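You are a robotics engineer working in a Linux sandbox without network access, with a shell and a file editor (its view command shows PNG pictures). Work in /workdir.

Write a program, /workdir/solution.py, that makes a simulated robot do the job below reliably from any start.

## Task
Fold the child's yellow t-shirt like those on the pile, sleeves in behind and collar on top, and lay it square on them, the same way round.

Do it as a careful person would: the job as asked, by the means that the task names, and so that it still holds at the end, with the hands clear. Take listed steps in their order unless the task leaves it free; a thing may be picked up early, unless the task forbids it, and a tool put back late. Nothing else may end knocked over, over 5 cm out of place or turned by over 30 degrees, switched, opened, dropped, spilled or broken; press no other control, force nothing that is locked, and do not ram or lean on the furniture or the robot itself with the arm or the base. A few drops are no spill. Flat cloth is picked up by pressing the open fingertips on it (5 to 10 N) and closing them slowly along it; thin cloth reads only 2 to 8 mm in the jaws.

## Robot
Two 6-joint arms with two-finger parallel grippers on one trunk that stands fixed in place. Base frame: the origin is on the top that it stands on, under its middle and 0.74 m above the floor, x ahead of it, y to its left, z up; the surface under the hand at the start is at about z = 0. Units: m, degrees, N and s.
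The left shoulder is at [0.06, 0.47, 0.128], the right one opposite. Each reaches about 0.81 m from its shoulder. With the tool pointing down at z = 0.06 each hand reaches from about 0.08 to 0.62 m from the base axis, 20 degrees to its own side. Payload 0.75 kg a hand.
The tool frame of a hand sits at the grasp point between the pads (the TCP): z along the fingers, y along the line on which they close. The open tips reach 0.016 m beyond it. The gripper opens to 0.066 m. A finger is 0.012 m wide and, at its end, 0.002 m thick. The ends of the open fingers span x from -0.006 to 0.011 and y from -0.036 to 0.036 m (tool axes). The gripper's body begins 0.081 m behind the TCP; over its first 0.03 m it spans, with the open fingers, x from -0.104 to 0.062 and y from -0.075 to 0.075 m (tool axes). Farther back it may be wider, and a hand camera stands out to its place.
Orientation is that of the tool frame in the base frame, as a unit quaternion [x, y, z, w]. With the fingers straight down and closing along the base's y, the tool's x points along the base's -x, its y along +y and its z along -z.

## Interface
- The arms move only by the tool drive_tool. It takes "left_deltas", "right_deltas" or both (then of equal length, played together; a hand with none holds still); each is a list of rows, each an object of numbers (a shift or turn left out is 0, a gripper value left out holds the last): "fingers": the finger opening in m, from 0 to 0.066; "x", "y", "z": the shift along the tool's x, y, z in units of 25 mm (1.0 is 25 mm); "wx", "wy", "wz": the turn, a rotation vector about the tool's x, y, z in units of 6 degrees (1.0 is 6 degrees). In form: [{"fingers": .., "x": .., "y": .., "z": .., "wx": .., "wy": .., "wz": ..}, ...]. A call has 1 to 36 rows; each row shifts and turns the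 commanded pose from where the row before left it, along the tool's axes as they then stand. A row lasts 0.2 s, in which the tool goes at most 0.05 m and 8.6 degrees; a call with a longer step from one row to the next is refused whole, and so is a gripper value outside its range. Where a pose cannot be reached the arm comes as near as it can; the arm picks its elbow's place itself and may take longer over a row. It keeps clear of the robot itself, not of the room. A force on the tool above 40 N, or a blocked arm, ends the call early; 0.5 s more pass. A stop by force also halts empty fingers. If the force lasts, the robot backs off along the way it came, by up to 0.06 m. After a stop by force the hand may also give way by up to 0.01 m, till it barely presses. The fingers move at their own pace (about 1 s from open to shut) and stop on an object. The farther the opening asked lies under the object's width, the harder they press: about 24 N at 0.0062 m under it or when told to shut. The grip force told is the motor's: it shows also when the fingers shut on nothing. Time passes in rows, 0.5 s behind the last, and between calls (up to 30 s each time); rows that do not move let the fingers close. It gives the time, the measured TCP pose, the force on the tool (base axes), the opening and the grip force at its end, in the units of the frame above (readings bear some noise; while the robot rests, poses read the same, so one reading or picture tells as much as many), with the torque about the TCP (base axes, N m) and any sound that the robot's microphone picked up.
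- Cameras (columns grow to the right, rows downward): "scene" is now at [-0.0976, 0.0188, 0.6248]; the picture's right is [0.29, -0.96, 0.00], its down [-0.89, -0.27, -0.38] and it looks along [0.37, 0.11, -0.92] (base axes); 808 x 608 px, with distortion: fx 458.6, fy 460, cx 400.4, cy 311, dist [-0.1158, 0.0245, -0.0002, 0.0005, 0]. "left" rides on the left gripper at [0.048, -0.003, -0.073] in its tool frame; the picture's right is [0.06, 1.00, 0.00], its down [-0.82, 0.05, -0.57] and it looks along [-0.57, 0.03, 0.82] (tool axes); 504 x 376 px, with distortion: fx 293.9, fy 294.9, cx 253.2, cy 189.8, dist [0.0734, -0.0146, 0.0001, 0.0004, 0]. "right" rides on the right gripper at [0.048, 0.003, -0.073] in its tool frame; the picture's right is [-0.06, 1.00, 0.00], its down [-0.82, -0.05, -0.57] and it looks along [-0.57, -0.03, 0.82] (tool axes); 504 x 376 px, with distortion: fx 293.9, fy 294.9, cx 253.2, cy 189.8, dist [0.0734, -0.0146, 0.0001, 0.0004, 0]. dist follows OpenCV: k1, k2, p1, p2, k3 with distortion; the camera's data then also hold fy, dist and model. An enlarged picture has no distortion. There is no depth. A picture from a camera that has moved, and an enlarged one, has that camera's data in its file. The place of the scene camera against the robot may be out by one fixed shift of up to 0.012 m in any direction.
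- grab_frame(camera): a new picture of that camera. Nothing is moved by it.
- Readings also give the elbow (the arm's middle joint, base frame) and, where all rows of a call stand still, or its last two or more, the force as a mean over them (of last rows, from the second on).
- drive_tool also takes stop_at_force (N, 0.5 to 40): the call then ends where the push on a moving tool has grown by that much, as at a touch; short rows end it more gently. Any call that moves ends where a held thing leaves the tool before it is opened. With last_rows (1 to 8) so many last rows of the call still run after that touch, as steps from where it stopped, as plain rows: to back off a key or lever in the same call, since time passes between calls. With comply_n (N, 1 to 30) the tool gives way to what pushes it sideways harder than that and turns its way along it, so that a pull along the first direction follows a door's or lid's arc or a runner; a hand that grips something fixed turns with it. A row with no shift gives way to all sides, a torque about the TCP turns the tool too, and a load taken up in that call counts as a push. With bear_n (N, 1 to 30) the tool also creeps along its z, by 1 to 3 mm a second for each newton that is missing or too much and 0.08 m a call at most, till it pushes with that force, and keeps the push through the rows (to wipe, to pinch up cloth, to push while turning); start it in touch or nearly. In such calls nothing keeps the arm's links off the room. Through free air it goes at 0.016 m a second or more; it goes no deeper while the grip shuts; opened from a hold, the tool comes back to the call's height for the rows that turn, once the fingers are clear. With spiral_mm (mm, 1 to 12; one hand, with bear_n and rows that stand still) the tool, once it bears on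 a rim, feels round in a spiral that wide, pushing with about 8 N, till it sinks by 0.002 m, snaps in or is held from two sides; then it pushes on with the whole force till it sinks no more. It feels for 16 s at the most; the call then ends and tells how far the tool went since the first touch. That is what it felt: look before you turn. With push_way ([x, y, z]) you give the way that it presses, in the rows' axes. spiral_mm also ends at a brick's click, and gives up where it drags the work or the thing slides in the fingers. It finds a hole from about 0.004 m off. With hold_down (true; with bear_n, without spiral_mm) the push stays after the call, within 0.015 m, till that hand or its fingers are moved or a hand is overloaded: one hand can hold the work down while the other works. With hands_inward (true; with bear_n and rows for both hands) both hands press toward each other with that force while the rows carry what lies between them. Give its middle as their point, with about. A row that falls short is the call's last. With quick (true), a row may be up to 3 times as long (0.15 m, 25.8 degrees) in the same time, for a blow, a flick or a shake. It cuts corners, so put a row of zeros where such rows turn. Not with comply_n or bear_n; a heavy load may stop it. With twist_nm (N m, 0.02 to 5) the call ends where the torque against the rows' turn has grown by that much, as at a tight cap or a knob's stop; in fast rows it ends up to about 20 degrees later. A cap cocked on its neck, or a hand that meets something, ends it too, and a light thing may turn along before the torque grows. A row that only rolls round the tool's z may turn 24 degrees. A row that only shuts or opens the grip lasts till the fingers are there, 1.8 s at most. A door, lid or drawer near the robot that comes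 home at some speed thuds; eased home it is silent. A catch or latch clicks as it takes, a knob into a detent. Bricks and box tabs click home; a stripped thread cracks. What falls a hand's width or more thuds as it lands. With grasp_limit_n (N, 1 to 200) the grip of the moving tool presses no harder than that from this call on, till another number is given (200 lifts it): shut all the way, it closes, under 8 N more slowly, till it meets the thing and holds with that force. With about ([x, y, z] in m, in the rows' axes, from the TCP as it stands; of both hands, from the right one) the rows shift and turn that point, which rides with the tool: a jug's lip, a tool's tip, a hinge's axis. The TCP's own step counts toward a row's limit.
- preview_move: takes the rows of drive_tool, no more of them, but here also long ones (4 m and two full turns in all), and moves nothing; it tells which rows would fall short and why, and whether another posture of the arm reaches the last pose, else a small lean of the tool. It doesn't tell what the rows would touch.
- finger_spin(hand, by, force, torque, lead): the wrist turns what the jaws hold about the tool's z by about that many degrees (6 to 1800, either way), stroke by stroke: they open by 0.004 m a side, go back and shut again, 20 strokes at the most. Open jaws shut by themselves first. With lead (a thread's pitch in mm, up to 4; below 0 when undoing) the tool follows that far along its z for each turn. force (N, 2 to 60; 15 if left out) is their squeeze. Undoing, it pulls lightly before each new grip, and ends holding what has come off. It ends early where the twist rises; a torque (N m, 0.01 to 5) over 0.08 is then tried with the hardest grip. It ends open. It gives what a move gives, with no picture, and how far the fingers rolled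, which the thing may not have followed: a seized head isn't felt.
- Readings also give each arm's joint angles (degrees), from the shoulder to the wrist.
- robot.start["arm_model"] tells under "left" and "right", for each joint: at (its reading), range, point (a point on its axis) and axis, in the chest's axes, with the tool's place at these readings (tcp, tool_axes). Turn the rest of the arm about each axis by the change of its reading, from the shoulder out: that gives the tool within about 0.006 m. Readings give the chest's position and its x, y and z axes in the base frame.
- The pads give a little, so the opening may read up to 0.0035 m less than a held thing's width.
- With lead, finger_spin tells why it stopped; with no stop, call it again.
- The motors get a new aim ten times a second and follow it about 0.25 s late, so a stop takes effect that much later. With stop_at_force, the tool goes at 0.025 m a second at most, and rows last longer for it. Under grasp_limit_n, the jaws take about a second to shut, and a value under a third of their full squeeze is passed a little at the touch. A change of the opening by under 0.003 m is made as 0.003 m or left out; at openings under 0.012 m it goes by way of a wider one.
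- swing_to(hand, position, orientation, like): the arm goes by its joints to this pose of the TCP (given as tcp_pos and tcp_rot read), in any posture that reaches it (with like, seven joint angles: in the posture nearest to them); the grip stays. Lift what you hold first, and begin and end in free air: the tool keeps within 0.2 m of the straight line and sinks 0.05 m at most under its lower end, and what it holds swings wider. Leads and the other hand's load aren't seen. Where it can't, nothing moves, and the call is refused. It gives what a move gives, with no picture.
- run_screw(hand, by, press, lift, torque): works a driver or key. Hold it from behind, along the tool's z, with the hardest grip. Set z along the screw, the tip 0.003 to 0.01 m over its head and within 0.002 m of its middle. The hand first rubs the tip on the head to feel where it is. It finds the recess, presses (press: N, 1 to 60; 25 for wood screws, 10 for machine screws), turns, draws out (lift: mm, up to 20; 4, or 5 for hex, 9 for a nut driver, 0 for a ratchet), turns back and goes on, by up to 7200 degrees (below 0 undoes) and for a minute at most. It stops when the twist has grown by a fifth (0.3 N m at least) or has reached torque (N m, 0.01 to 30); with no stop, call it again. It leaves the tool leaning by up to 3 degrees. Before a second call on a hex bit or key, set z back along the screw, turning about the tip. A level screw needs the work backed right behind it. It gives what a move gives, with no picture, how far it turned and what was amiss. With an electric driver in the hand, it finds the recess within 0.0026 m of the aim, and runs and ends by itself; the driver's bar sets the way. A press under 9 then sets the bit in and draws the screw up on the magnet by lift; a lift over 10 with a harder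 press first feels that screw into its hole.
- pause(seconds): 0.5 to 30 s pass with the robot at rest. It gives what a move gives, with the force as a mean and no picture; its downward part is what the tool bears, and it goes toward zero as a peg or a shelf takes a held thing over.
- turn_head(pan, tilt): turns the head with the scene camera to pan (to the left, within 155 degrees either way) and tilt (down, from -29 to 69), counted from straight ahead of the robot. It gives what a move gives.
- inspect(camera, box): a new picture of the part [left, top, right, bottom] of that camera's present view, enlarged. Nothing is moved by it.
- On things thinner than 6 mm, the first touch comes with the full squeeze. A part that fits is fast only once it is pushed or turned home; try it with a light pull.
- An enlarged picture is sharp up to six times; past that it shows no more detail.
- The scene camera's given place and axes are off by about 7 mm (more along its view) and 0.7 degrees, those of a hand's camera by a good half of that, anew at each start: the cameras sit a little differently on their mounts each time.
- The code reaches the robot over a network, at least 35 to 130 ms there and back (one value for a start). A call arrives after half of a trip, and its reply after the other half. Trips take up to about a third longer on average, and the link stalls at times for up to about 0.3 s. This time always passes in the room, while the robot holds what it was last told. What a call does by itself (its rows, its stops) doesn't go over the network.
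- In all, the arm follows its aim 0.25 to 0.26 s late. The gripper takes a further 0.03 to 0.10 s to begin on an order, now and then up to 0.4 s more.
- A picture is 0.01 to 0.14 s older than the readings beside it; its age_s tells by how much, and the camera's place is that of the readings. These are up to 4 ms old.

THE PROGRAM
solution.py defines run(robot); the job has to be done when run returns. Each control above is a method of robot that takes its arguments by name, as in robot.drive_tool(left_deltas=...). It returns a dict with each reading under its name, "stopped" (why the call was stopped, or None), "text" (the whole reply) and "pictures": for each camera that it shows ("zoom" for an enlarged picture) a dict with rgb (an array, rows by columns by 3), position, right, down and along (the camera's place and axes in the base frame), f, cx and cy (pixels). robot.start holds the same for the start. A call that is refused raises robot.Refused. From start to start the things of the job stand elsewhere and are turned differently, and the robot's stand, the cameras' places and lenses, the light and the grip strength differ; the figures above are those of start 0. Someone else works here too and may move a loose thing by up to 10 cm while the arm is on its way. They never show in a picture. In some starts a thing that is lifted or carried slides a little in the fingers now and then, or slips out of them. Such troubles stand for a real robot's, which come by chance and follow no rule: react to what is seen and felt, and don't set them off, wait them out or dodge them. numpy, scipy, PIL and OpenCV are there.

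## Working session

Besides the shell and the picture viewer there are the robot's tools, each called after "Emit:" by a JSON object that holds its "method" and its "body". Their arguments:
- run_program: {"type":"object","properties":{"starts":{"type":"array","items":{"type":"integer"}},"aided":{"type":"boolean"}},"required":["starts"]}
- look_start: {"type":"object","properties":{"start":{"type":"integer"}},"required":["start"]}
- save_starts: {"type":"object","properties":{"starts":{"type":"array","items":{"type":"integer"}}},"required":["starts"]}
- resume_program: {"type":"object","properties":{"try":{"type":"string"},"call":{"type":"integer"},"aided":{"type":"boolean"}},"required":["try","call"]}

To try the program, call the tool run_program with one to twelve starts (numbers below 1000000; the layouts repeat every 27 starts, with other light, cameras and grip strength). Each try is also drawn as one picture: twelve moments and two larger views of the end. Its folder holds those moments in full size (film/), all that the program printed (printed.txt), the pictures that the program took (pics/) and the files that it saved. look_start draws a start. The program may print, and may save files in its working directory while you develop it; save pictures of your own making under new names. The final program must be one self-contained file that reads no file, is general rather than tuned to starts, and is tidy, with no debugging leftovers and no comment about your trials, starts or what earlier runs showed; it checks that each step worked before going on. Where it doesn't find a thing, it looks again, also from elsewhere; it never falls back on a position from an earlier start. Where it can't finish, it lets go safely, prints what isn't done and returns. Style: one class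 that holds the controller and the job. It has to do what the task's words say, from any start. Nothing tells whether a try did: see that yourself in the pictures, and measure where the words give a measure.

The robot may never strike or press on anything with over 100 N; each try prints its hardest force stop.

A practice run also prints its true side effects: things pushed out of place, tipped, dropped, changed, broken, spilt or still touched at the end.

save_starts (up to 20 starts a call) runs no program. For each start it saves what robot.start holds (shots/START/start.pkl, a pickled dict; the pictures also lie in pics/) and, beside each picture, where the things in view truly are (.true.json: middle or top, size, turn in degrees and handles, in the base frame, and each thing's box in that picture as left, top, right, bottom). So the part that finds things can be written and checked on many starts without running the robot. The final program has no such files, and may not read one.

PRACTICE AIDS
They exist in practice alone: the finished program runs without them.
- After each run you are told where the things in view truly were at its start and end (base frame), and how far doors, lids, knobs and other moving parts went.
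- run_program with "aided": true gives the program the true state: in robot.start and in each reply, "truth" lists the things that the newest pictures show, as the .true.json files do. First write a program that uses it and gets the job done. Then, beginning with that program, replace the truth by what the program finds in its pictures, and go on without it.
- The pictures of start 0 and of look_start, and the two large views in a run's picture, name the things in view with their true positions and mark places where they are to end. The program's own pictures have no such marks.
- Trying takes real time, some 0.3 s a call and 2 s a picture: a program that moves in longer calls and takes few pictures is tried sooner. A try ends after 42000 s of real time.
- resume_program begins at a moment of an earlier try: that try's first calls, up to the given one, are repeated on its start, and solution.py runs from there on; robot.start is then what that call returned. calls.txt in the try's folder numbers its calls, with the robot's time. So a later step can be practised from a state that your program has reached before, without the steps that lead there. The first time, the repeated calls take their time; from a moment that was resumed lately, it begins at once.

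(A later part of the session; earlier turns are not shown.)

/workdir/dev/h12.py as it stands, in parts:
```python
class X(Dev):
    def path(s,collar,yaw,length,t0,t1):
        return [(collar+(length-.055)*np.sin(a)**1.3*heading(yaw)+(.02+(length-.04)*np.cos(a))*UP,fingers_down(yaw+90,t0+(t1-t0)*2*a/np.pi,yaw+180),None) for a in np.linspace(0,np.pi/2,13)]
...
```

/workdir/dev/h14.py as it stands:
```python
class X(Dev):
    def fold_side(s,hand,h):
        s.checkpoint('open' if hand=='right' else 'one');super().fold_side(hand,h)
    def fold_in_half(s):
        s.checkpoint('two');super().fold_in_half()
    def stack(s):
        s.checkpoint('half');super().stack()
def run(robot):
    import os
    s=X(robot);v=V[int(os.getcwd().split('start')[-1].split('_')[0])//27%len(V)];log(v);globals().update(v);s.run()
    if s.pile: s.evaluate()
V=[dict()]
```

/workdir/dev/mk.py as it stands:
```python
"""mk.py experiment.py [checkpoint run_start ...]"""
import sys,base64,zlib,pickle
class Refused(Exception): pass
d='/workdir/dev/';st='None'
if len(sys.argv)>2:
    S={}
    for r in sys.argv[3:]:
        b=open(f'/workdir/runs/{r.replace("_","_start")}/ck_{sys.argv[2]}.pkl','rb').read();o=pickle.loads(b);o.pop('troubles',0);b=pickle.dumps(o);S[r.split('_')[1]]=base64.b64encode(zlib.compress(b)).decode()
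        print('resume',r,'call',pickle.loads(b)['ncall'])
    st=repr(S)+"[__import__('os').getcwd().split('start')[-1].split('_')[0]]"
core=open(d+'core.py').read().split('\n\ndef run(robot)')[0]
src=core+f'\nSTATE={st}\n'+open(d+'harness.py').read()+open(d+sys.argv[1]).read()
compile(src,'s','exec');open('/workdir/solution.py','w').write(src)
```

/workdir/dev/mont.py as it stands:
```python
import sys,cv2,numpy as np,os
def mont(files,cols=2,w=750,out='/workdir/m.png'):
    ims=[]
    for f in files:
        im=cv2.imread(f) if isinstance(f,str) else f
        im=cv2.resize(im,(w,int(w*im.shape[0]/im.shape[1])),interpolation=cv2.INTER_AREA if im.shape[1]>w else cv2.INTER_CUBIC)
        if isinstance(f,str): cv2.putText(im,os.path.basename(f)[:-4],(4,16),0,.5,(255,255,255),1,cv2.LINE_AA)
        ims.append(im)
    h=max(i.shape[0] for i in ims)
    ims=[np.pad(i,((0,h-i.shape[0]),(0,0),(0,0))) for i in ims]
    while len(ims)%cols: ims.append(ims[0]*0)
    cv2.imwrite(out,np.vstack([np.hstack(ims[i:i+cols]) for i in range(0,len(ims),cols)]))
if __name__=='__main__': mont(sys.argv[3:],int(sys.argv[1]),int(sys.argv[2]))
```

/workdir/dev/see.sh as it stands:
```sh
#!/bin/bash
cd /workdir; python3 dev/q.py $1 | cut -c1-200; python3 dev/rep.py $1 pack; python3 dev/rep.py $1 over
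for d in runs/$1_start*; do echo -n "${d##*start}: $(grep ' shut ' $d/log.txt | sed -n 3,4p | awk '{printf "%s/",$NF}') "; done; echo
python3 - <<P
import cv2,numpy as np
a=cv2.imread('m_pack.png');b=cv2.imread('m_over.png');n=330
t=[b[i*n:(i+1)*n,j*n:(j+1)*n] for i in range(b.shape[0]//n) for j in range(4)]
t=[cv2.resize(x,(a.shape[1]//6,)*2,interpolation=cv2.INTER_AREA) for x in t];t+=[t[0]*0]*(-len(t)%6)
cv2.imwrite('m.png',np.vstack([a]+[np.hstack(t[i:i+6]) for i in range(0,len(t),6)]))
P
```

```bash
cd /workdir/dev && sed 's/^V=.*/V=[dict(FOLD_ALLOWANCE=.016),dict(FOLD_ALLOWANCE=.020)]/' h14.py > h17.py && python3 mk.py h17.py && tail -5 ../solution.py
```

```text
def run(robot):
    import os
    s=X(robot);v=V[int(os.getcwd().split('start')[-1].split('_')[0])//27%len(V)];log(v);globals().update(v);s.run()
    if s.pile: s.evaluate()
V=[dict(FOLD_ALLOWANCE=.016),dict(FOLD_ALLOWANCE=.020)]
```

Emit:
{"method": "run_program", "body": {"starts": [50,77,104,131,47,74,101,128,44,71,42,69], "aided": true}}

```text
start 50: the program ran to its end; ended at 186 s after 138 calls; force stops 0; side effects: none; picture: runs/053_start50/film.png
truly, at the start (base frame, m): yellow t-shirt middle [0.241, 0.02, 0.002], its own corners (two of the hem, then the upper outer ends) [[0.424, 0.155, 0.002], [0.423, -0.114, 0.005], [0.154, -0.189, 0.003], [0.154, 0.229, 0.003]], the middle of its top edge [0.081, 0.02, 0.002], 100% lying open; folded pink t-shirt middle [0.268, 0.418, 0.03], turned 66.0 degrees; folded teal t-shirt middle [0.275, 0.429, 0.01], turned 64.0 degrees
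truly, at the end (base frame, m): yellow t-shirt middle [0.273, 0.411, 0.058], its own corners (two of the hem, then the upper outer ends) [[0.17, 0.389, 0.041], [0.236, 0.462, 0.042], [0.25, 0.384, 0.056], [0.265, 0.451, 0.066]], the middle of its top edge [0.215, 0.425, 0.046], 26% lying open; folded pink t-shirt middle [0.268, 0.418, 0.03], turned 66.0 degrees; folded teal t-shirt middle [0.275, 0.429, 0.01], turned 64.0 degrees
The shirt lies folded on the pile.

start 77: the program ran to its end; ended at 192 s after 149 calls; force stops 0; side effects: none; picture: runs/053_start77/film.png
truly, at the start (base frame, m): yellow t-shirt middle [0.241, 0.02, 0.002], its own corners (two of the hem, then the upper outer ends) [[0.423, 0.155, 0.002], [0.424, -0.114, 0.005], [0.154, -0.189, 0.003], [0.153, 0.229, 0.003]], the middle of its top edge [0.081, 0.02, 0.002], 100% lying open; folded pink t-shirt middle [0.268, 0.418, 0.03], turned 66.0 degrees; folded teal t-shirt middle [0.275, 0.429, 0.01], turned 64.0 degrees
truly, at the end (base frame, m): yellow t-shirt middle [0.275, 0.418, 0.059], its own corners (two of the hem, then the upper outer ends) [[0.177, 0.413, 0.052], [0.21, 0.483, 0.042], [0.263, 0.401, 0.05], [0.279, 0.46, 0.06]], the middle of its top edge [0.202, 0.463, 0.072], 26% lying open; folded pink t-shirt middle [0.268, 0.418, 0.03], turned 66.0 degrees; folded teal t-shirt middle [0.275, 0.429, 0.01], turned 64.0 degrees
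The shirt lies folded on the pile.

start 104: the program ran to its end; ended at 201 s after 148 calls; force stops 0; side effects: none; picture: runs/053_start104/film.png
truly, at the start (base frame, m): yellow t-shirt middle [0.241, 0.02, 0.002], its own corners (two of the hem, then the upper outer ends) [[0.423, 0.155, 0.002], [0.424, -0.114, 0.005], [0.154, -0.189, 0.003], [0.153, 0.229, 0.003]], the middle of its top edge [0.081, 0.02, 0.002], 100% lying open; folded pink t-shirt middle [0.268, 0.418, 0.03], turned 66.0 degrees; folded teal t-shirt middle [0.275, 0.429, 0.01], turned 64.0 degrees
truly, at the end (base frame, m): yellow t-shirt middle [0.279, 0.42, 0.058], its own corners (two of the hem, then the upper outer ends) [[0.207, 0.421, 0.042], [0.221, 0.479, 0.05], [0.256, 0.394, 0.055], [0.281, 0.464, 0.062]], the middle of its top edge [0.192, 0.455, 0.066], 25% lying open; folded pink t-shirt middle [0.268, 0.418, 0.03], turned 66.0 degrees; folded teal t-shirt middle [0.275, 0.429, 0.01], turned 64.0 degrees
The shirt lies on the pile, but is not folded neatly: its size differs from that of the other shirts.

start 131: the program ran to its end; ended at 204 s after 142 calls; force stops 0; side effects: none; picture: runs/053_start131/film.png
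truly, at the start (base frame, m): yellow t-shirt middle [0.241, 0.02, 0.002], its own corners (two of the hem, then the upper outer ends) [[0.423, 0.155, 0.002], [0.424, -0.114, 0.005], [0.154, -0.189, 0.003], [0.153, 0.229, 0.003]], the middle of its top edge [0.081, 0.02, 0.002], 100% lying open; folded pink t-shirt middle [0.268, 0.418, 0.03], turned 66.0 degrees; folded teal t-shirt middle [0.275, 0.429, 0.01], turned 64.0 degrees
truly, at the end (base frame, m): yellow t-shirt middle [0.28, 0.415, 0.058], its own corners (two of the hem, then the upper outer ends) [[0.175, 0.392, 0.046], [0.24, 0.484, 0.042], [0.266, 0.38, 0.06], [0.284, 0.454, 0.066]], the middle of its top edge [0.21, 0.454, 0.042], 26% lying open; folded pink t-shirt middle [0.268, 0.418, 0.03], turned 66.0 degrees; folded teal t-shirt middle [0.275, 0.429, 0.01], turned 64.0 degrees
The shirt lies folded on the pile.

start 47: the program ran to its end; ended at 195 s after 143 calls; force stops 0; side effects: none; picture: runs/053_start47/film.png
truly, at the start (base frame, m): yellow t-shirt middle [0.241, 0.02, 0.002], its own corners (two of the hem, then the upper outer ends) [[0.423, 0.155, 0.002], [0.424, -0.114, 0.005], [0.154, -0.189, 0.003], [0.153, 0.229, 0.003]], the middle of its top edge [0.081, 0.02, 0.002], 100% lying open; folded pink t-shirt middle [0.312, 0.333, 0.03], turned 82.0 degrees; folded teal t-shirt middle [0.317, 0.348, 0.01], turned 79.0 degrees
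truly, at the end (base frame, m): yellow t-shirt middle [0.323, 0.326, 0.057], its own corners (two of the hem, then the upper outer ends) [[0.228, 0.299, 0.044], [0.259, 0.378, 0.049], [0.314, 0.294, 0.064], [0.322, 0.361, 0.053]], the middle of its top edge [0.23, 0.344, 0.042], 29% lying open; folded pink t-shirt middle [0.312, 0.333, 0.03], turned 82.0 degrees; folded teal t-shirt middle [0.317, 0.348, 0.01], turned 79.0 degrees
The shirt lies folded on the pile.

start 74: the program ran to its end; ended at 204 s after 149 calls; force stops 0; side effects: none; picture: runs/053_start74/film.png
truly, at the start (base frame, m): yellow t-shirt middle [0.241, 0.02, 0.002], its own corners (two of the hem, then the upper outer ends) [[0.423, 0.155, 0.002], [0.424, -0.114, 0.005], [0.154, -0.189, 0.003], [0.153, 0.229, 0.003]], the middle of its top edge [0.081, 0.02, 0.002], 100% lying open; folded pink t-shirt middle [0.312, 0.333, 0.03], turned 82.0 degrees; folded teal t-shirt middle [0.317, 0.348, 0.01], turned 79.0 degrees
truly, at the end (base frame, m): yellow t-shirt middle [0.326, 0.326, 0.057], its own corners (two of the hem, then the upper outer ends) [[0.223, 0.294, 0.042], [0.255, 0.365, 0.042], [0.323, 0.289, 0.059], [0.315, 0.368, 0.069]], the middle of its top edge [0.235, 0.343, 0.042], 27% lying open; folded pink t-shirt middle [0.312, 0.333, 0.03], turned 82.0 degrees; folded teal t-shirt middle [0.317, 0.348, 0.01], turned 79.0 degrees
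The shirt lies folded on the pile.

start 101: the program ran to its end; ended at 185 s after 145 calls; force stops 0; side effects: none; picture: runs/053_start101/film.png
truly, at the start (base frame, m): yellow t-shirt middle [0.241, 0.02, 0.002], its own corners (two of the hem, then the upper outer ends) [[0.423, 0.155, 0.002], [0.424, -0.114, 0.005], [0.154, -0.189, 0.003], [0.153, 0.229, 0.003]], the middle of its top edge [0.081, 0.02, 0.002], 100% lying open; folded pink t-shirt middle [0.312, 0.333, 0.03], turned 82.0 degrees; folded teal t-shirt middle [0.317, 0.348, 0.01], turned 79.0 degrees
truly, at the end (base frame, m): yellow t-shirt middle [0.324, 0.33, 0.056], its own corners (two of the hem, then the upper outer ends) [[0.245, 0.279, 0.052], [0.274, 0.4, 0.044], [0.3, 0.289, 0.058], [0.316, 0.385, 0.063]], the middle of its top edge [0.232, 0.353, 0.042], 28% lying open; folded pink t-shirt middle [0.312, 0.333, 0.03], turned 82.0 degrees; folded teal t-shirt middle [0.317, 0.348, 0.01], turned 79.0 degrees
The shirt lies folded on the pile.

start 128: the program ran to its end; ended at 191 s after 144 calls; force stops 0; side effects: none; picture: runs/053_start128/film.png
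truly, at the start (base frame, m): yellow t-shirt middle [0.241, 0.02, 0.002], its own corners (two of the hem, then the upper outer ends) [[0.424, 0.155, 0.002], [0.423, -0.114, 0.005], [0.154, -0.189, 0.003], [0.154, 0.229, 0.003]], the middle of its top edge [0.081, 0.02, 0.002], 100% lying open; folded pink t-shirt middle [0.313, 0.333, 0.03], turned 82.0 degrees; folded teal t-shirt middle [0.317, 0.348, 0.01], turned 79.0 degrees
truly, at the end (base frame, m): yellow t-shirt middle [0.324, 0.328, 0.057], its own corners (two of the hem, then the upper outer ends) [[0.226, 0.304, 0.046], [0.266, 0.366, 0.045], [0.312, 0.302, 0.062], [0.316, 0.368, 0.069]], the middle of its top edge [0.24, 0.349, 0.042], 27% lying open; folded pink t-shirt middle [0.313, 0.333, 0.03], turned 82.0 degrees; folded teal t-shirt middle [0.317, 0.348, 0.01], turned 79.0 degrees
The shirt lies folded on the pile.

start 44: the program ran to its end; ended at 200 s after 149 calls; force stops 0; side effects: none; picture: runs/053_start44/film.png
truly, at the start (base frame, m): yellow t-shirt middle [0.241, 0.02, 0.002], its own corners (two of the hem, then the upper outer ends) [[0.423, 0.155, 0.002], [0.424, -0.114, 0.005], [0.154, -0.189, 0.003], [0.153, 0.229, 0.003]], the middle of its top edge [0.081, 0.02, 0.002], 100% lying open; folded pink t-shirt middle [0.297, 0.378, 0.03], turned 104.0 degrees; folded teal t-shirt middle [0.297, 0.381, 0.01], turned 102.0 degrees
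truly, at the end (base frame, m): yellow t-shirt middle [0.31, 0.383, 0.057], its own corners (two of the hem, then the upper outer ends) [[0.231, 0.328, 0.042], [0.235, 0.399, 0.043], [0.306, 0.344, 0.064], [0.289, 0.422, 0.067]], the middle of its top edge [0.222, 0.363, 0.042], 27% lying open; folded pink t-shirt middle [0.297, 0.378, 0.03], turned 104.0 degrees; folded teal t-shirt middle [0.297, 0.381, 0.01], turned 102.0 degrees
The shirt lies folded on the pile.

start 71: the program ran to its end; ended at 204 s after 147 calls; force stops 0; side effects: none; picture: runs/053_start71/film.png
truly, at the start (base frame, m): yellow t-shirt middle [0.241, 0.02, 0.002], its own corners (two of the hem, then the upper outer ends) [[0.423, 0.155, 0.002], [0.424, -0.114, 0.005], [0.154, -0.189, 0.003], [0.153, 0.229, 0.003]], the middle of its top edge [0.081, 0.02, 0.002], 100% lying open; folded pink t-shirt middle [0.297, 0.378, 0.03], turned 104.0 degrees; folded teal t-shirt middle [0.297, 0.381, 0.01], turned 102.0 degrees
truly, at the end (base frame, m): yellow t-shirt middle [0.308, 0.383, 0.055], its own corners (two of the hem, then the upper outer ends) [[0.242, 0.338, 0.045], [0.202, 0.435, 0.05], [0.313, 0.335, 0.062], [0.287, 0.423, 0.053]], the middle of its top edge [0.22, 0.366, 0.042], 28% lying open; folded pink t-shirt middle [0.297, 0.378, 0.03], turned 104.0 degrees; folded teal t-shirt middle [0.297, 0.381, 0.01], turned 102.0 degrees
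The shirt lies folded on the pile.

start 42: the program ran to its end; ended at 198 s after 145 calls; force stops 0; side effects: none; picture: runs/053_start42/film.png
truly, at the start (base frame, m): yellow t-shirt middle [0.241, 0.02, 0.002], its own corners (two of the hem, then the upper outer ends) [[0.424, 0.155, 0.002], [0.423, -0.114, 0.005], [0.154, -0.189, 0.003], [0.154, 0.229, 0.003]], the middle of its top edge [0.081, 0.02, 0.002], 100% lying open; folded pink t-shirt middle [0.267, 0.386, 0.03], turned 119.0 degrees; folded teal t-shirt middle [0.266, 0.393, 0.01], turned 117.0 degrees
truly, at the end (base frame, m): yellow t-shirt middle [0.286, 0.389, 0.054], its own corners (two of the hem, then the upper outer ends) [[0.229, 0.342, 0.042], [0.19, 0.404, 0.042], [0.299, 0.335, 0.054], [0.237, 0.409, 0.056]], the middle of its top edge [0.213, 0.331, 0.042], 29% lying open; folded pink t-shirt middle [0.267, 0.386, 0.03], turned 119.0 degrees; folded teal t-shirt middle [0.266, 0.393, 0.01], turned 117.0 degrees
The shirt lies folded on the pile.

start 69: the program ran to its end; ended at 194 s after 149 calls; force stops 0; side effects: none; picture: runs/053_start69/film.png
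truly, at the start (base frame, m): yellow t-shirt middle [0.241, 0.02, 0.002], its own corners (two of the hem, then the upper outer ends) [[0.424, 0.155, 0.002], [0.423, -0.114, 0.005], [0.154, -0.189, 0.003], [0.154, 0.229, 0.003]], the middle of its top edge [0.081, 0.02, 0.002], 100% lying open; folded pink t-shirt middle [0.267, 0.386, 0.03], turned 119.0 degrees; folded teal t-shirt middle [0.266, 0.393, 0.01], turned 117.0 degrees
truly, at the end (base frame, m): yellow t-shirt middle [0.283, 0.389, 0.057], its own corners (two of the hem, then the upper outer ends) [[0.228, 0.295, 0.042], [0.193, 0.391, 0.042], [0.289, 0.366, 0.048], [0.253, 0.417, 0.067]], the middle of its top edge [0.206, 0.351, 0.042], 28% lying open; folded pink t-shirt middle [0.267, 0.386, 0.03], turned 119.0 degrees; folded teal t-shirt middle [0.266, 0.393, 0.01], turned 117.0 degrees
The shirt lies folded on the pile.
```

```bash
cd /workdir && bash dev/see.sh 053; cp dev/core.py solution.py
```

```text
053 42 rect 192x166 ang 8 fill 0.84 w [144, 161, 107] edges u -7,14 v -3,1 neck -21 top 75 op 5.3>3.2 | FOLD_ALLOWANCE:0.02  
053 44 rect 185x155 ang -2 fill 0.87 w [139, 150, 124] edges u 5,14 v 1,-6 neck 6 top 78 op 6.6>5.3 | FOLD_ALLOWANCE:0.02  
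053 47 rect 189x164 ang -3 fill 0.88 w [145, 160, 135] edges u -8,6 v -5,-2 neck 3 top 78 op 5.8>5.4 | FOLD_ALLOWANCE:0.02  
053 50 rect 173x159 ang 5 fill 0.87 w [144, 156, 126] edges u 6,5 v -5,-4 neck -11 top 97 op 5.4>4.1 | FOLD_ALLOWANCE:0.02  
053 69 rect 181x161 ang 0 fill 0.89 w [148, 157, 148] edges u 1,4 v -2,-3 neck 1 top 82 op 6.0>5.0 | FOLD_ALLOWANCE:0.016  
053 71 rect 184x162 ang -1 fill 0.88 w [152, 159, 146] edges u 3,7 v 3,5 neck 3 top 81 op 7.4>5.1 | FOLD_ALLOWANCE:0.016  
053 74 rect 183x157 ang 0 fill 0.87 w [139, 152, 151] edges u -3,2 v 1,-4 neck 1 top 88 op 8.1>6.8 | FOLD_ALLOWANCE:0.016  
053 77 rect 180x157 ang -1 fill 0.84 w [134, 148, 150] edges u -2,0 v 2,-3 neck 15 top 90 op 7.0>6.3 | FOLD_ALLOWANCE:0.016  
053 101 rect 186x160 ang -5 fill 0.86 w [140, 158, 146] edges u -10,0 v -1,-2 neck 10 top 80 op 5.9>4.3 | FOLD_ALLOWANCE:0.02  
053 104 rect 183x148 ang 6 fill 0.84 w [122, 139, 113] edges u -4,4 v 16,3 neck -7 top 82 op 5.9>4.9 | FOLD_ALLOWANCE:0.02  
053 128 rect 186x159 ang -4 fill 0.85 w [140, 154, 120] edges u -7,2 v -4,-6 neck 11 top 80 op 6.9>6.3 | FOLD_ALLOWANCE:0.016  
053 131 rect 182x155 ang 3 fill 0.88 w [148, 155, 127] edges u 1,8 v 1,-3 neck 10 top 79 op 7.8>6.5 | FOLD_ALLOWANCE:0.016  
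101: 3.2/4.0/ 104: 2.4/3.2/ 128: 2.6/3.3/ 131: 4.0/6.8/ 42: 2.5/2.8/ 44: 3.7/2.4/ 47: 4.0/3.6/ 50: 4.2/3.4/ 69: 4.1/3.9/ 71: 3.8/3.5/ 74: 3.9/5.7/ 77: 3.8/3.5/ 
```

View /workdir/m.png

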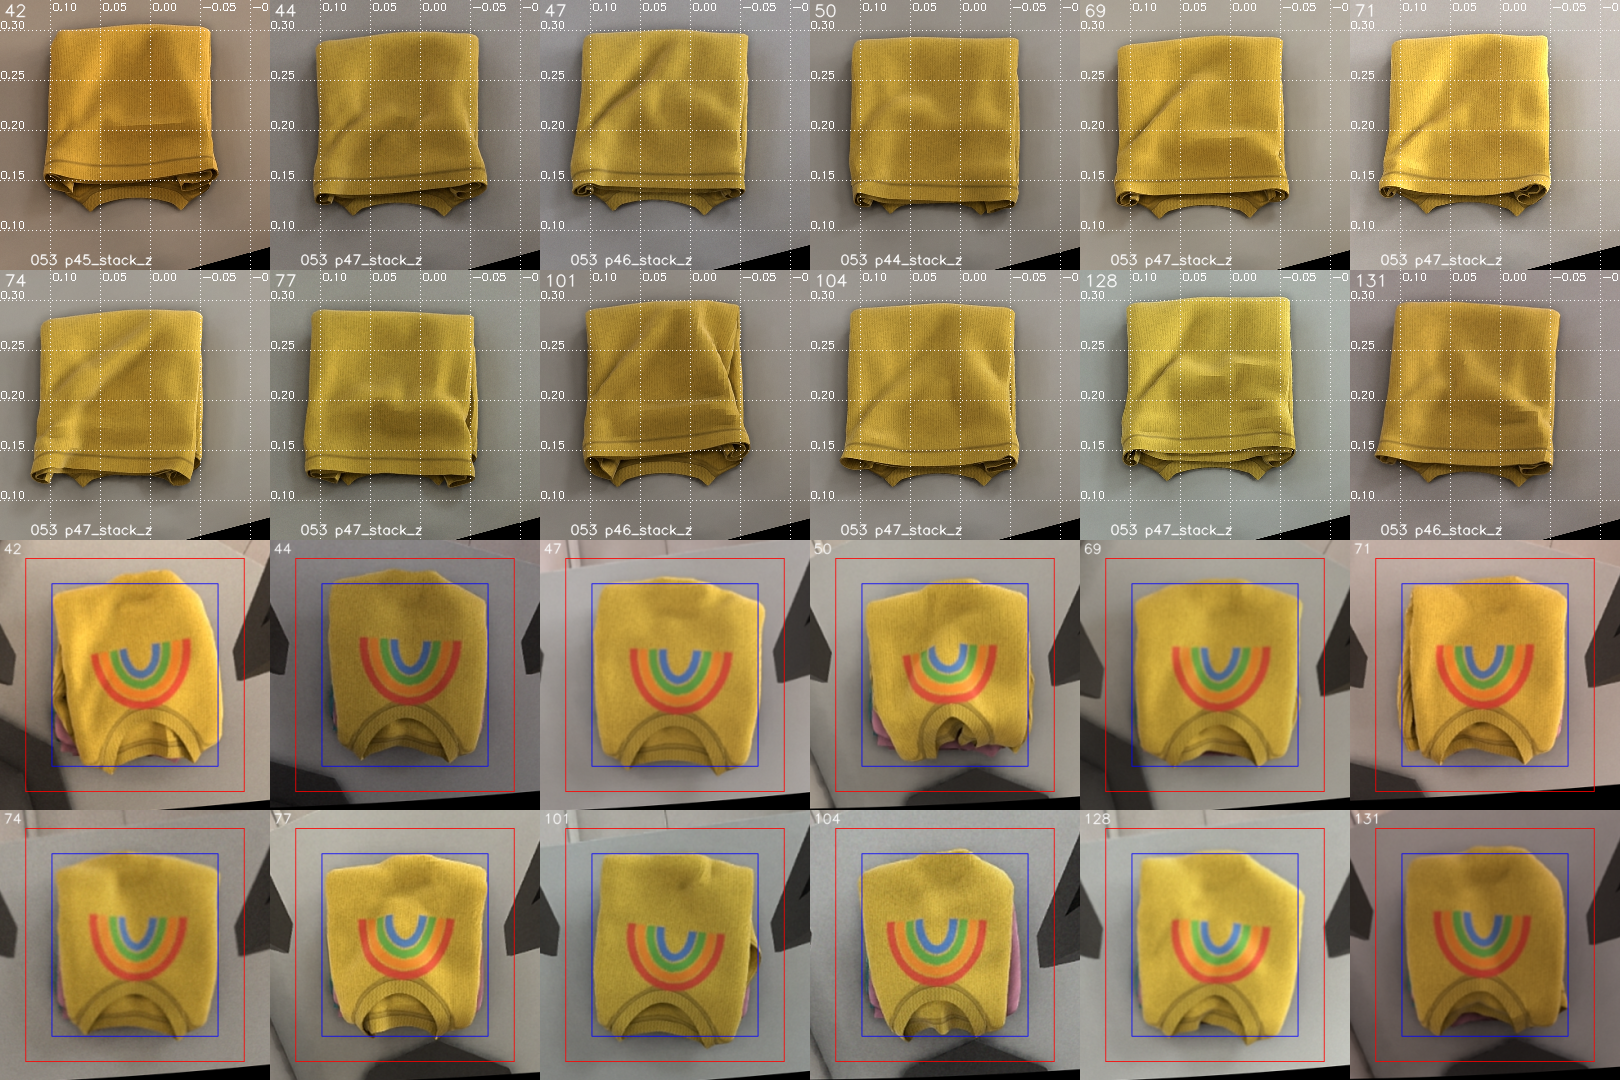

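```bash
cd /workdir && ls runs/053_start50 | head -80 | tr '\n' ' '; echo; ls runs/053_start50/film; cat dev/land.py | head -40; tail -40 runs/053_start50/log.txt | cut -c1-220
```

```text
calls.txt ck_half.pkl ck_one.pkl ck_open.pkl ck_two.pkl film film.png log.txt p01_survey_s.pkl p01_survey_s.png p02_survey_z.pkl p02_survey_z.png p03_calibrate_z.pkl p03_calibrate_z.png p04_calibrate_l.pkl p04_calibrate_l.png p05_calibrate_l.pkl p05_calibrate_l.png p06_calibrate_l.pkl p06_calibrate_l.png p07_calibrate_l.pkl p07_calibrate_l.png p08_calibrate_l.pkl p08_calibrate_l.png p09_calibrate_l.pkl p09_calibrate_l.png p10_calibrate_l.pkl p10_calibrate_l.png p11_calibrate_r.pkl p11_calibrate_r.png p12_calibrate_r.pkl p12_calibrate_r.png p13_calibrate_r.pkl p13_calibrate_r.png p14_calibrate_r.pkl p14_calibrate_r.png p15_calibrate_r.pkl p15_calibrate_r.png p16_calibrate_r.pkl p16_calibrate_r.png p17_calibrate_r.pkl p17_calibrate_r.png p18_calibrate_s.pkl p18_calibrate_s.png p19_survey_s.pkl p19_survey_s.png p20_survey_z.pkl p20_survey_z.png p21_measure_pile_s.pkl p21_measure_pile_s.png p22_measure_pile_z.pkl p22_measure_pile_z.png p23_measure_pile_l.pkl p23_measure_pile_l.png p24_fold_side_s.pkl p24_fold_side_s.png p25_fold_side_z.pkl p25_fold_side_z.png p26_touch_down_s.pkl p26_touch_down_s.png p27_pull_in_z.pkl p27_pull_in_z.png p28_fold_side_s.pkl p28_fold_side_s.png p29_fold_side_z.pkl p29_fold_side_z.png p30_fold_side_s.pkl p30_fold_side_s.png p31_fold_side_z.pkl p31_fold_side_z.png p32_touch_down_s.pkl p32_touch_down_s.png p33_pull_in_z.pkl p33_pull_in_z.png p34_pull_in_z.pkl p34_pull_in_z.png p35_fold_side_s.pkl p35_fold_side_s.png p36_fold_side_z.pkl p36_fold_side_z.png 
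00_0s.png
01_21s.png
02_38s.png
03_51s.png
04_63s.png
05_83s.png
06_92s.png
07_116s.png
08_135s.png
09_150s.png
10_167s.png
11_186s.png
import sys,glob,cv2,os
sys.path.insert(0,'/workdir/dev')
from mont import mont
ims=[]
for s in sys.argv[1:]:
    d='/workdir/runs/'+s.replace('_','_start')
    b=sorted(glob.glob(d+'/p*_pile_moved_s.png'))[0];z=sorted(glob.glob(d+'/p*_draw_into_place_z.png'))
    for k,f in enumerate([b,z[0],z[-1]]):
        im=cv2.imread(f)
        if k==0: im=im[60:360,60:460]
        im=cv2.resize(im,(300,225),interpolation=cv2.INTER_AREA);cv2.putText(im,s,(4,16),0,.5,(255,255,255),1,cv2.LINE_AA);ims.append(im)
mont(ims,6,300)
TRUTH f {'name': 'yellow t-shirt', 'centre': [0.217, 0.024, 0.011], 'corners': [[0.128, 0.106, 0.017], [0.126, -0.054, 0.008], [0.29, -0.058, 0.021], [0.288, 0.106, 0.015]], 'top_z': 0.035, 'lies_open': 0.31, 'neck': [0.
#109 touch_dow l t148 r715 [267  24 105] e [-1  2  2] F [-6.7, 11.3, -1.8] op 63.0 
#110 touch_dow l t149 r716 [267  22  56] e [ 0 -1  3] F [1.3, -1.4, 3.3] op 63.0 
#111 settle l t150 r716 [267  22  53] e [-1  0 -1] F [0.9, -1.3, 2.5] op 63.0 
   pic p45_touch_down_s
#113 touch_dow l t151 r732 [267  24  12] e [-1  1  2] F [4.2, -2.2, 11.0] op 62.2 
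#114 take_pack l t153 r769 [267  23   2] e [6 0 6] F [6.2, -4.5, 12.6] op 5.4 
#115 shut l t154 r814 [266  22   2] e [4 0 6] F [5.5, -3.7, 13.2] op 4.3 
#116 take_pack l t156 r893 [170  22 216] e [-1 -1 -4] F [3.1, -13.9, 4.3] op 4.1 
#117 bring_ove l t160 r984 [248  69 228] e [-2 -1 -2] F [4.7, -11.7, 4.6] op 3.8 
   pic p46_bring_over_pile_s
PILE length=0.1715 width=0.1541 jut=0.0040 collar=[191 456   0] end=[350 392   0] top=0.0360 ang=-22.2 [271 424   0]
   pic p47_bring_over_pile_z
PILE length=0.1704 width=0.1588 jut=0.0022 collar=[193 457   0] end=[348 386   0] top=0.0360 ang=-24.3 [271 422   0]
#120 bring_ove l t164 r1084 [269 149 229] e [-1 -1 -1] F [4.6, -7.9, 3.1] op 4.0 
CLEAR -0.0280 -0.0149
CLEAR -0.0280 -0.0149
#121 bring_ove l t167 r1168 [176 462 228] e [-4 -1 -3] F [4.8, -2.9, 1.8] op 4.0 
   pic p48_pile_moved_s
CLEAR -0.0280 -0.0149
#123 lay_packe l t171 r1315 [287 406  58] e [ 0 -3  2] F [-6.3, 2.9, 1.8] op 3.8 
CLEAR 0.0000 0.0000
   pic p49_draw_into_place_z
#125 draw_into l t172 r1351 [309 397  58] e [-1 -1  2] F [-6.2, 4.1, 0.6] op 3.8 
   pic p50_draw_into_place_z
#127 draw_into l t174 r1380 [325 388  58] e [-1 -3  2] F [-7.8, 4.3, 1.1] op 3.8 
   pic p51_draw_into_place_z
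#129 release l t175 r1400 [325 387  58] e [-1 -3  2] F [-6.5, 3.3, 0.5] op 29.9 
#130 lay_packe l t177 r1412 [356 373  72] e [-1 -2  1] F [0.2, 0.5, -3.5] op 29.9 
#131 lay_packe l t179 r1414 [354 374 169] e [-3 -1 -2] F [6.2, -3.4, 1.8] op 29.9 
   pic p52_pile_moved_s
   pic p53_evaluate_l
OVER length=0.1761 width=0.1577 jut=0.0026 collar=[189 438   0] end=[355 381   0] ang=-18.7 L [69 79 80 80 79 80 76] R [-74 -77 -80 -79 -79 -81 -67]
TRUTH f {'name': 'yellow t-shirt', 'centre': [0.273, 0.411, 0.058], 'corners': [[0.169, 0.388, 0.05], [0.308, 0.32, 0.057], [0.361, 0.461, 0.058], [0.21, 0.493, 0.048]], 'top_z': 0.097, 'lies_open': 0.26, 'neck': [0.215,
PRINT The shirt lies folded on the pile.
   pic p54_evaluate_z
   pic p55_evaluate_s
TRUTH end {'name': 'yellow t-shirt', 'centre': [0.273, 0.411, 0.058], 'corners': [[0.169, 0.388, 0.05], [0.308, 0.32, 0.057], [0.361, 0.461, 0.058], [0.21, 0.493, 0.048]], 'top_z': 0.097, 'lies_open': 0.26, 'neck': [0.21
TRUTH end {'name': 'folded pink t-shirt', 'centre': [0.268, 0.418, 0.03], 'size': [0.163, 0.178, 0.02], 'yaw': 66.0, 'tilt': 0, 'foot_top_z': [0.02, 0.04]}
TRUTH end {'name': 'folded teal t-shirt', 'centre': [0.275, 0.429, 0.01], 'size': [0.163, 0.178, 0.02], 'yaw': 64.0, 'tilt': 0, 'foot_top_z': [-0.002, 0.022]}
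```

View /workdir/runs/053_start50/film.png

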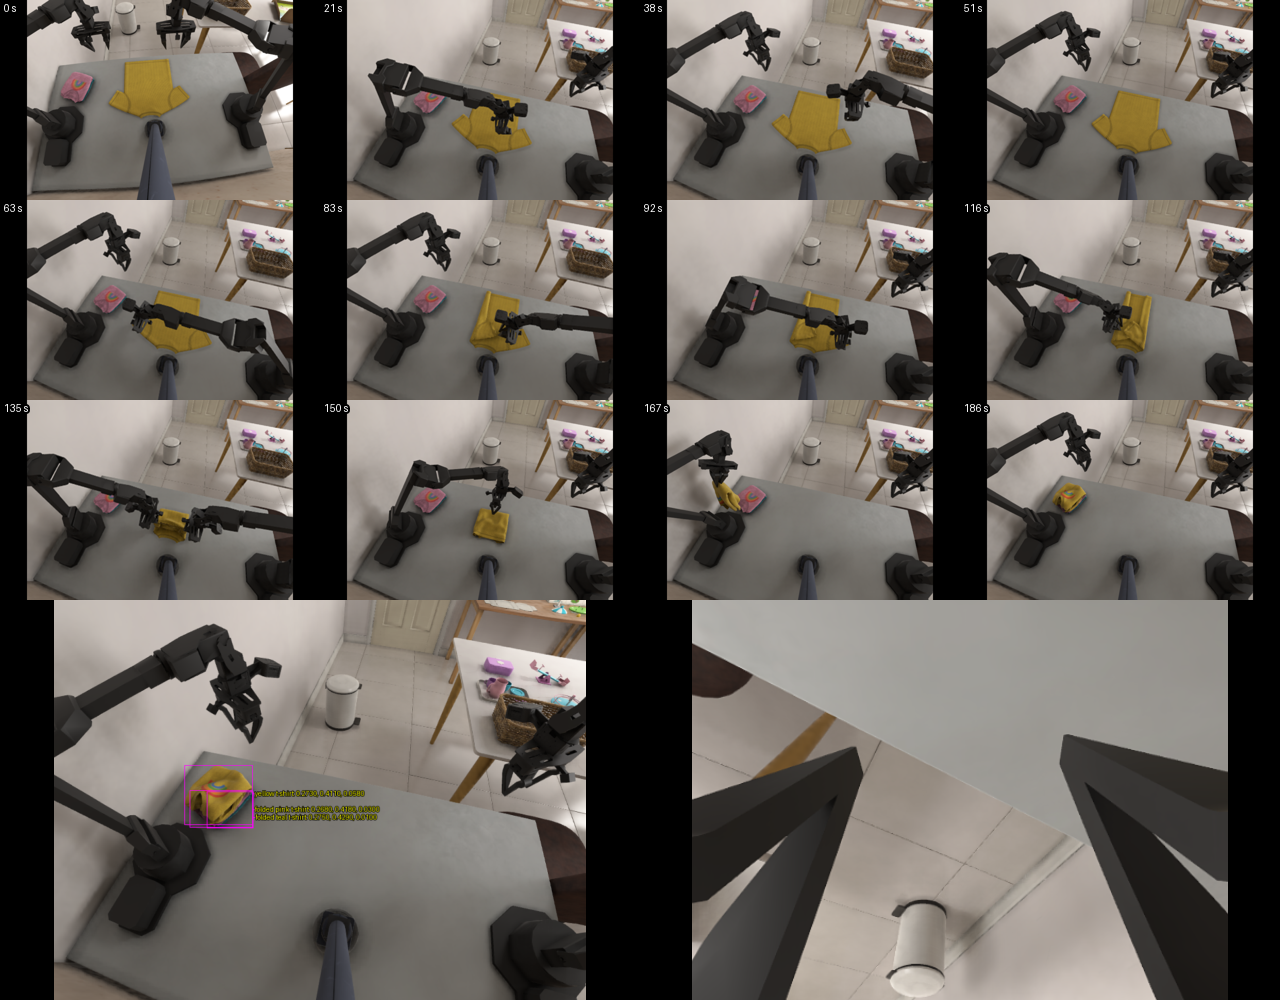

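```bash
cd /workdir && cat > dev/land2.py <<'E'
import sys,glob,cv2,os
sys.path.insert(0,'/workdir/dev')
from mont import mont
ims=[]
for s in sys.argv[1:]:
    d='/workdir/runs/'+s.replace('_','_start')
    a=sorted(glob.glob(d+'/p*_bring_over_pile_s.png'))[0];b=sorted(glob.glob(d+'/p*_pile_moved_s.png'))[0];z=sorted(glob.glob(d+'/p*_draw_into_place_z.png'));e=sorted(glob.glob(d+'/p*_evaluate_z.png'))
    for k,f in enumerate([b,z[0],z[-1],e[0]]):
        im=cv2.imread(f)
        if k==0: im=im[160:460,0:400]
        im=cv2.resize(im,(400,300),interpolation=cv2.INTER_AREA);cv2.putText(im,s,(4,16),0,.5,(255,255,255),1,cv2.LINE_AA);ims.append(im)
mont(ims,4,400)
E
python3 dev/land2.py 053_50 053_77 053_104 053_131; cat dev/mont.py
```

```text
import sys,cv2,numpy as np,os
def mont(files,cols=2,w=750,out='/workdir/m.png'):
    ims=[]
    for f in files:
        im=cv2.imread(f) if isinstance(f,str) else f
        im=cv2.resize(im,(w,int(w*im.shape[0]/im.shape[1])),interpolation=cv2.INTER_AREA if im.shape[1]>w else cv2.INTER_CUBIC)
        if isinstance(f,str): cv2.putText(im,os.path.basename(f)[:-4],(4,16),0,.5,(255,255,255),1,cv2.LINE_AA)
        ims.append(im)
    h=max(i.shape[0] for i in ims)
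    ims=[np.pad(i,((0,h-i.shape[0]),(0,0),(0,0))) for i in ims]
    while len(ims)%cols: ims.append(ims[0]*0)
    cv2.imwrite(out,np.vstack([np.hstack(ims[i:i+cols]) for i in range(0,len(ims),cols)]))
if __name__=='__main__': mont(sys.argv[3:],int(sys.argv[1]),int(sys.argv[2]))
```

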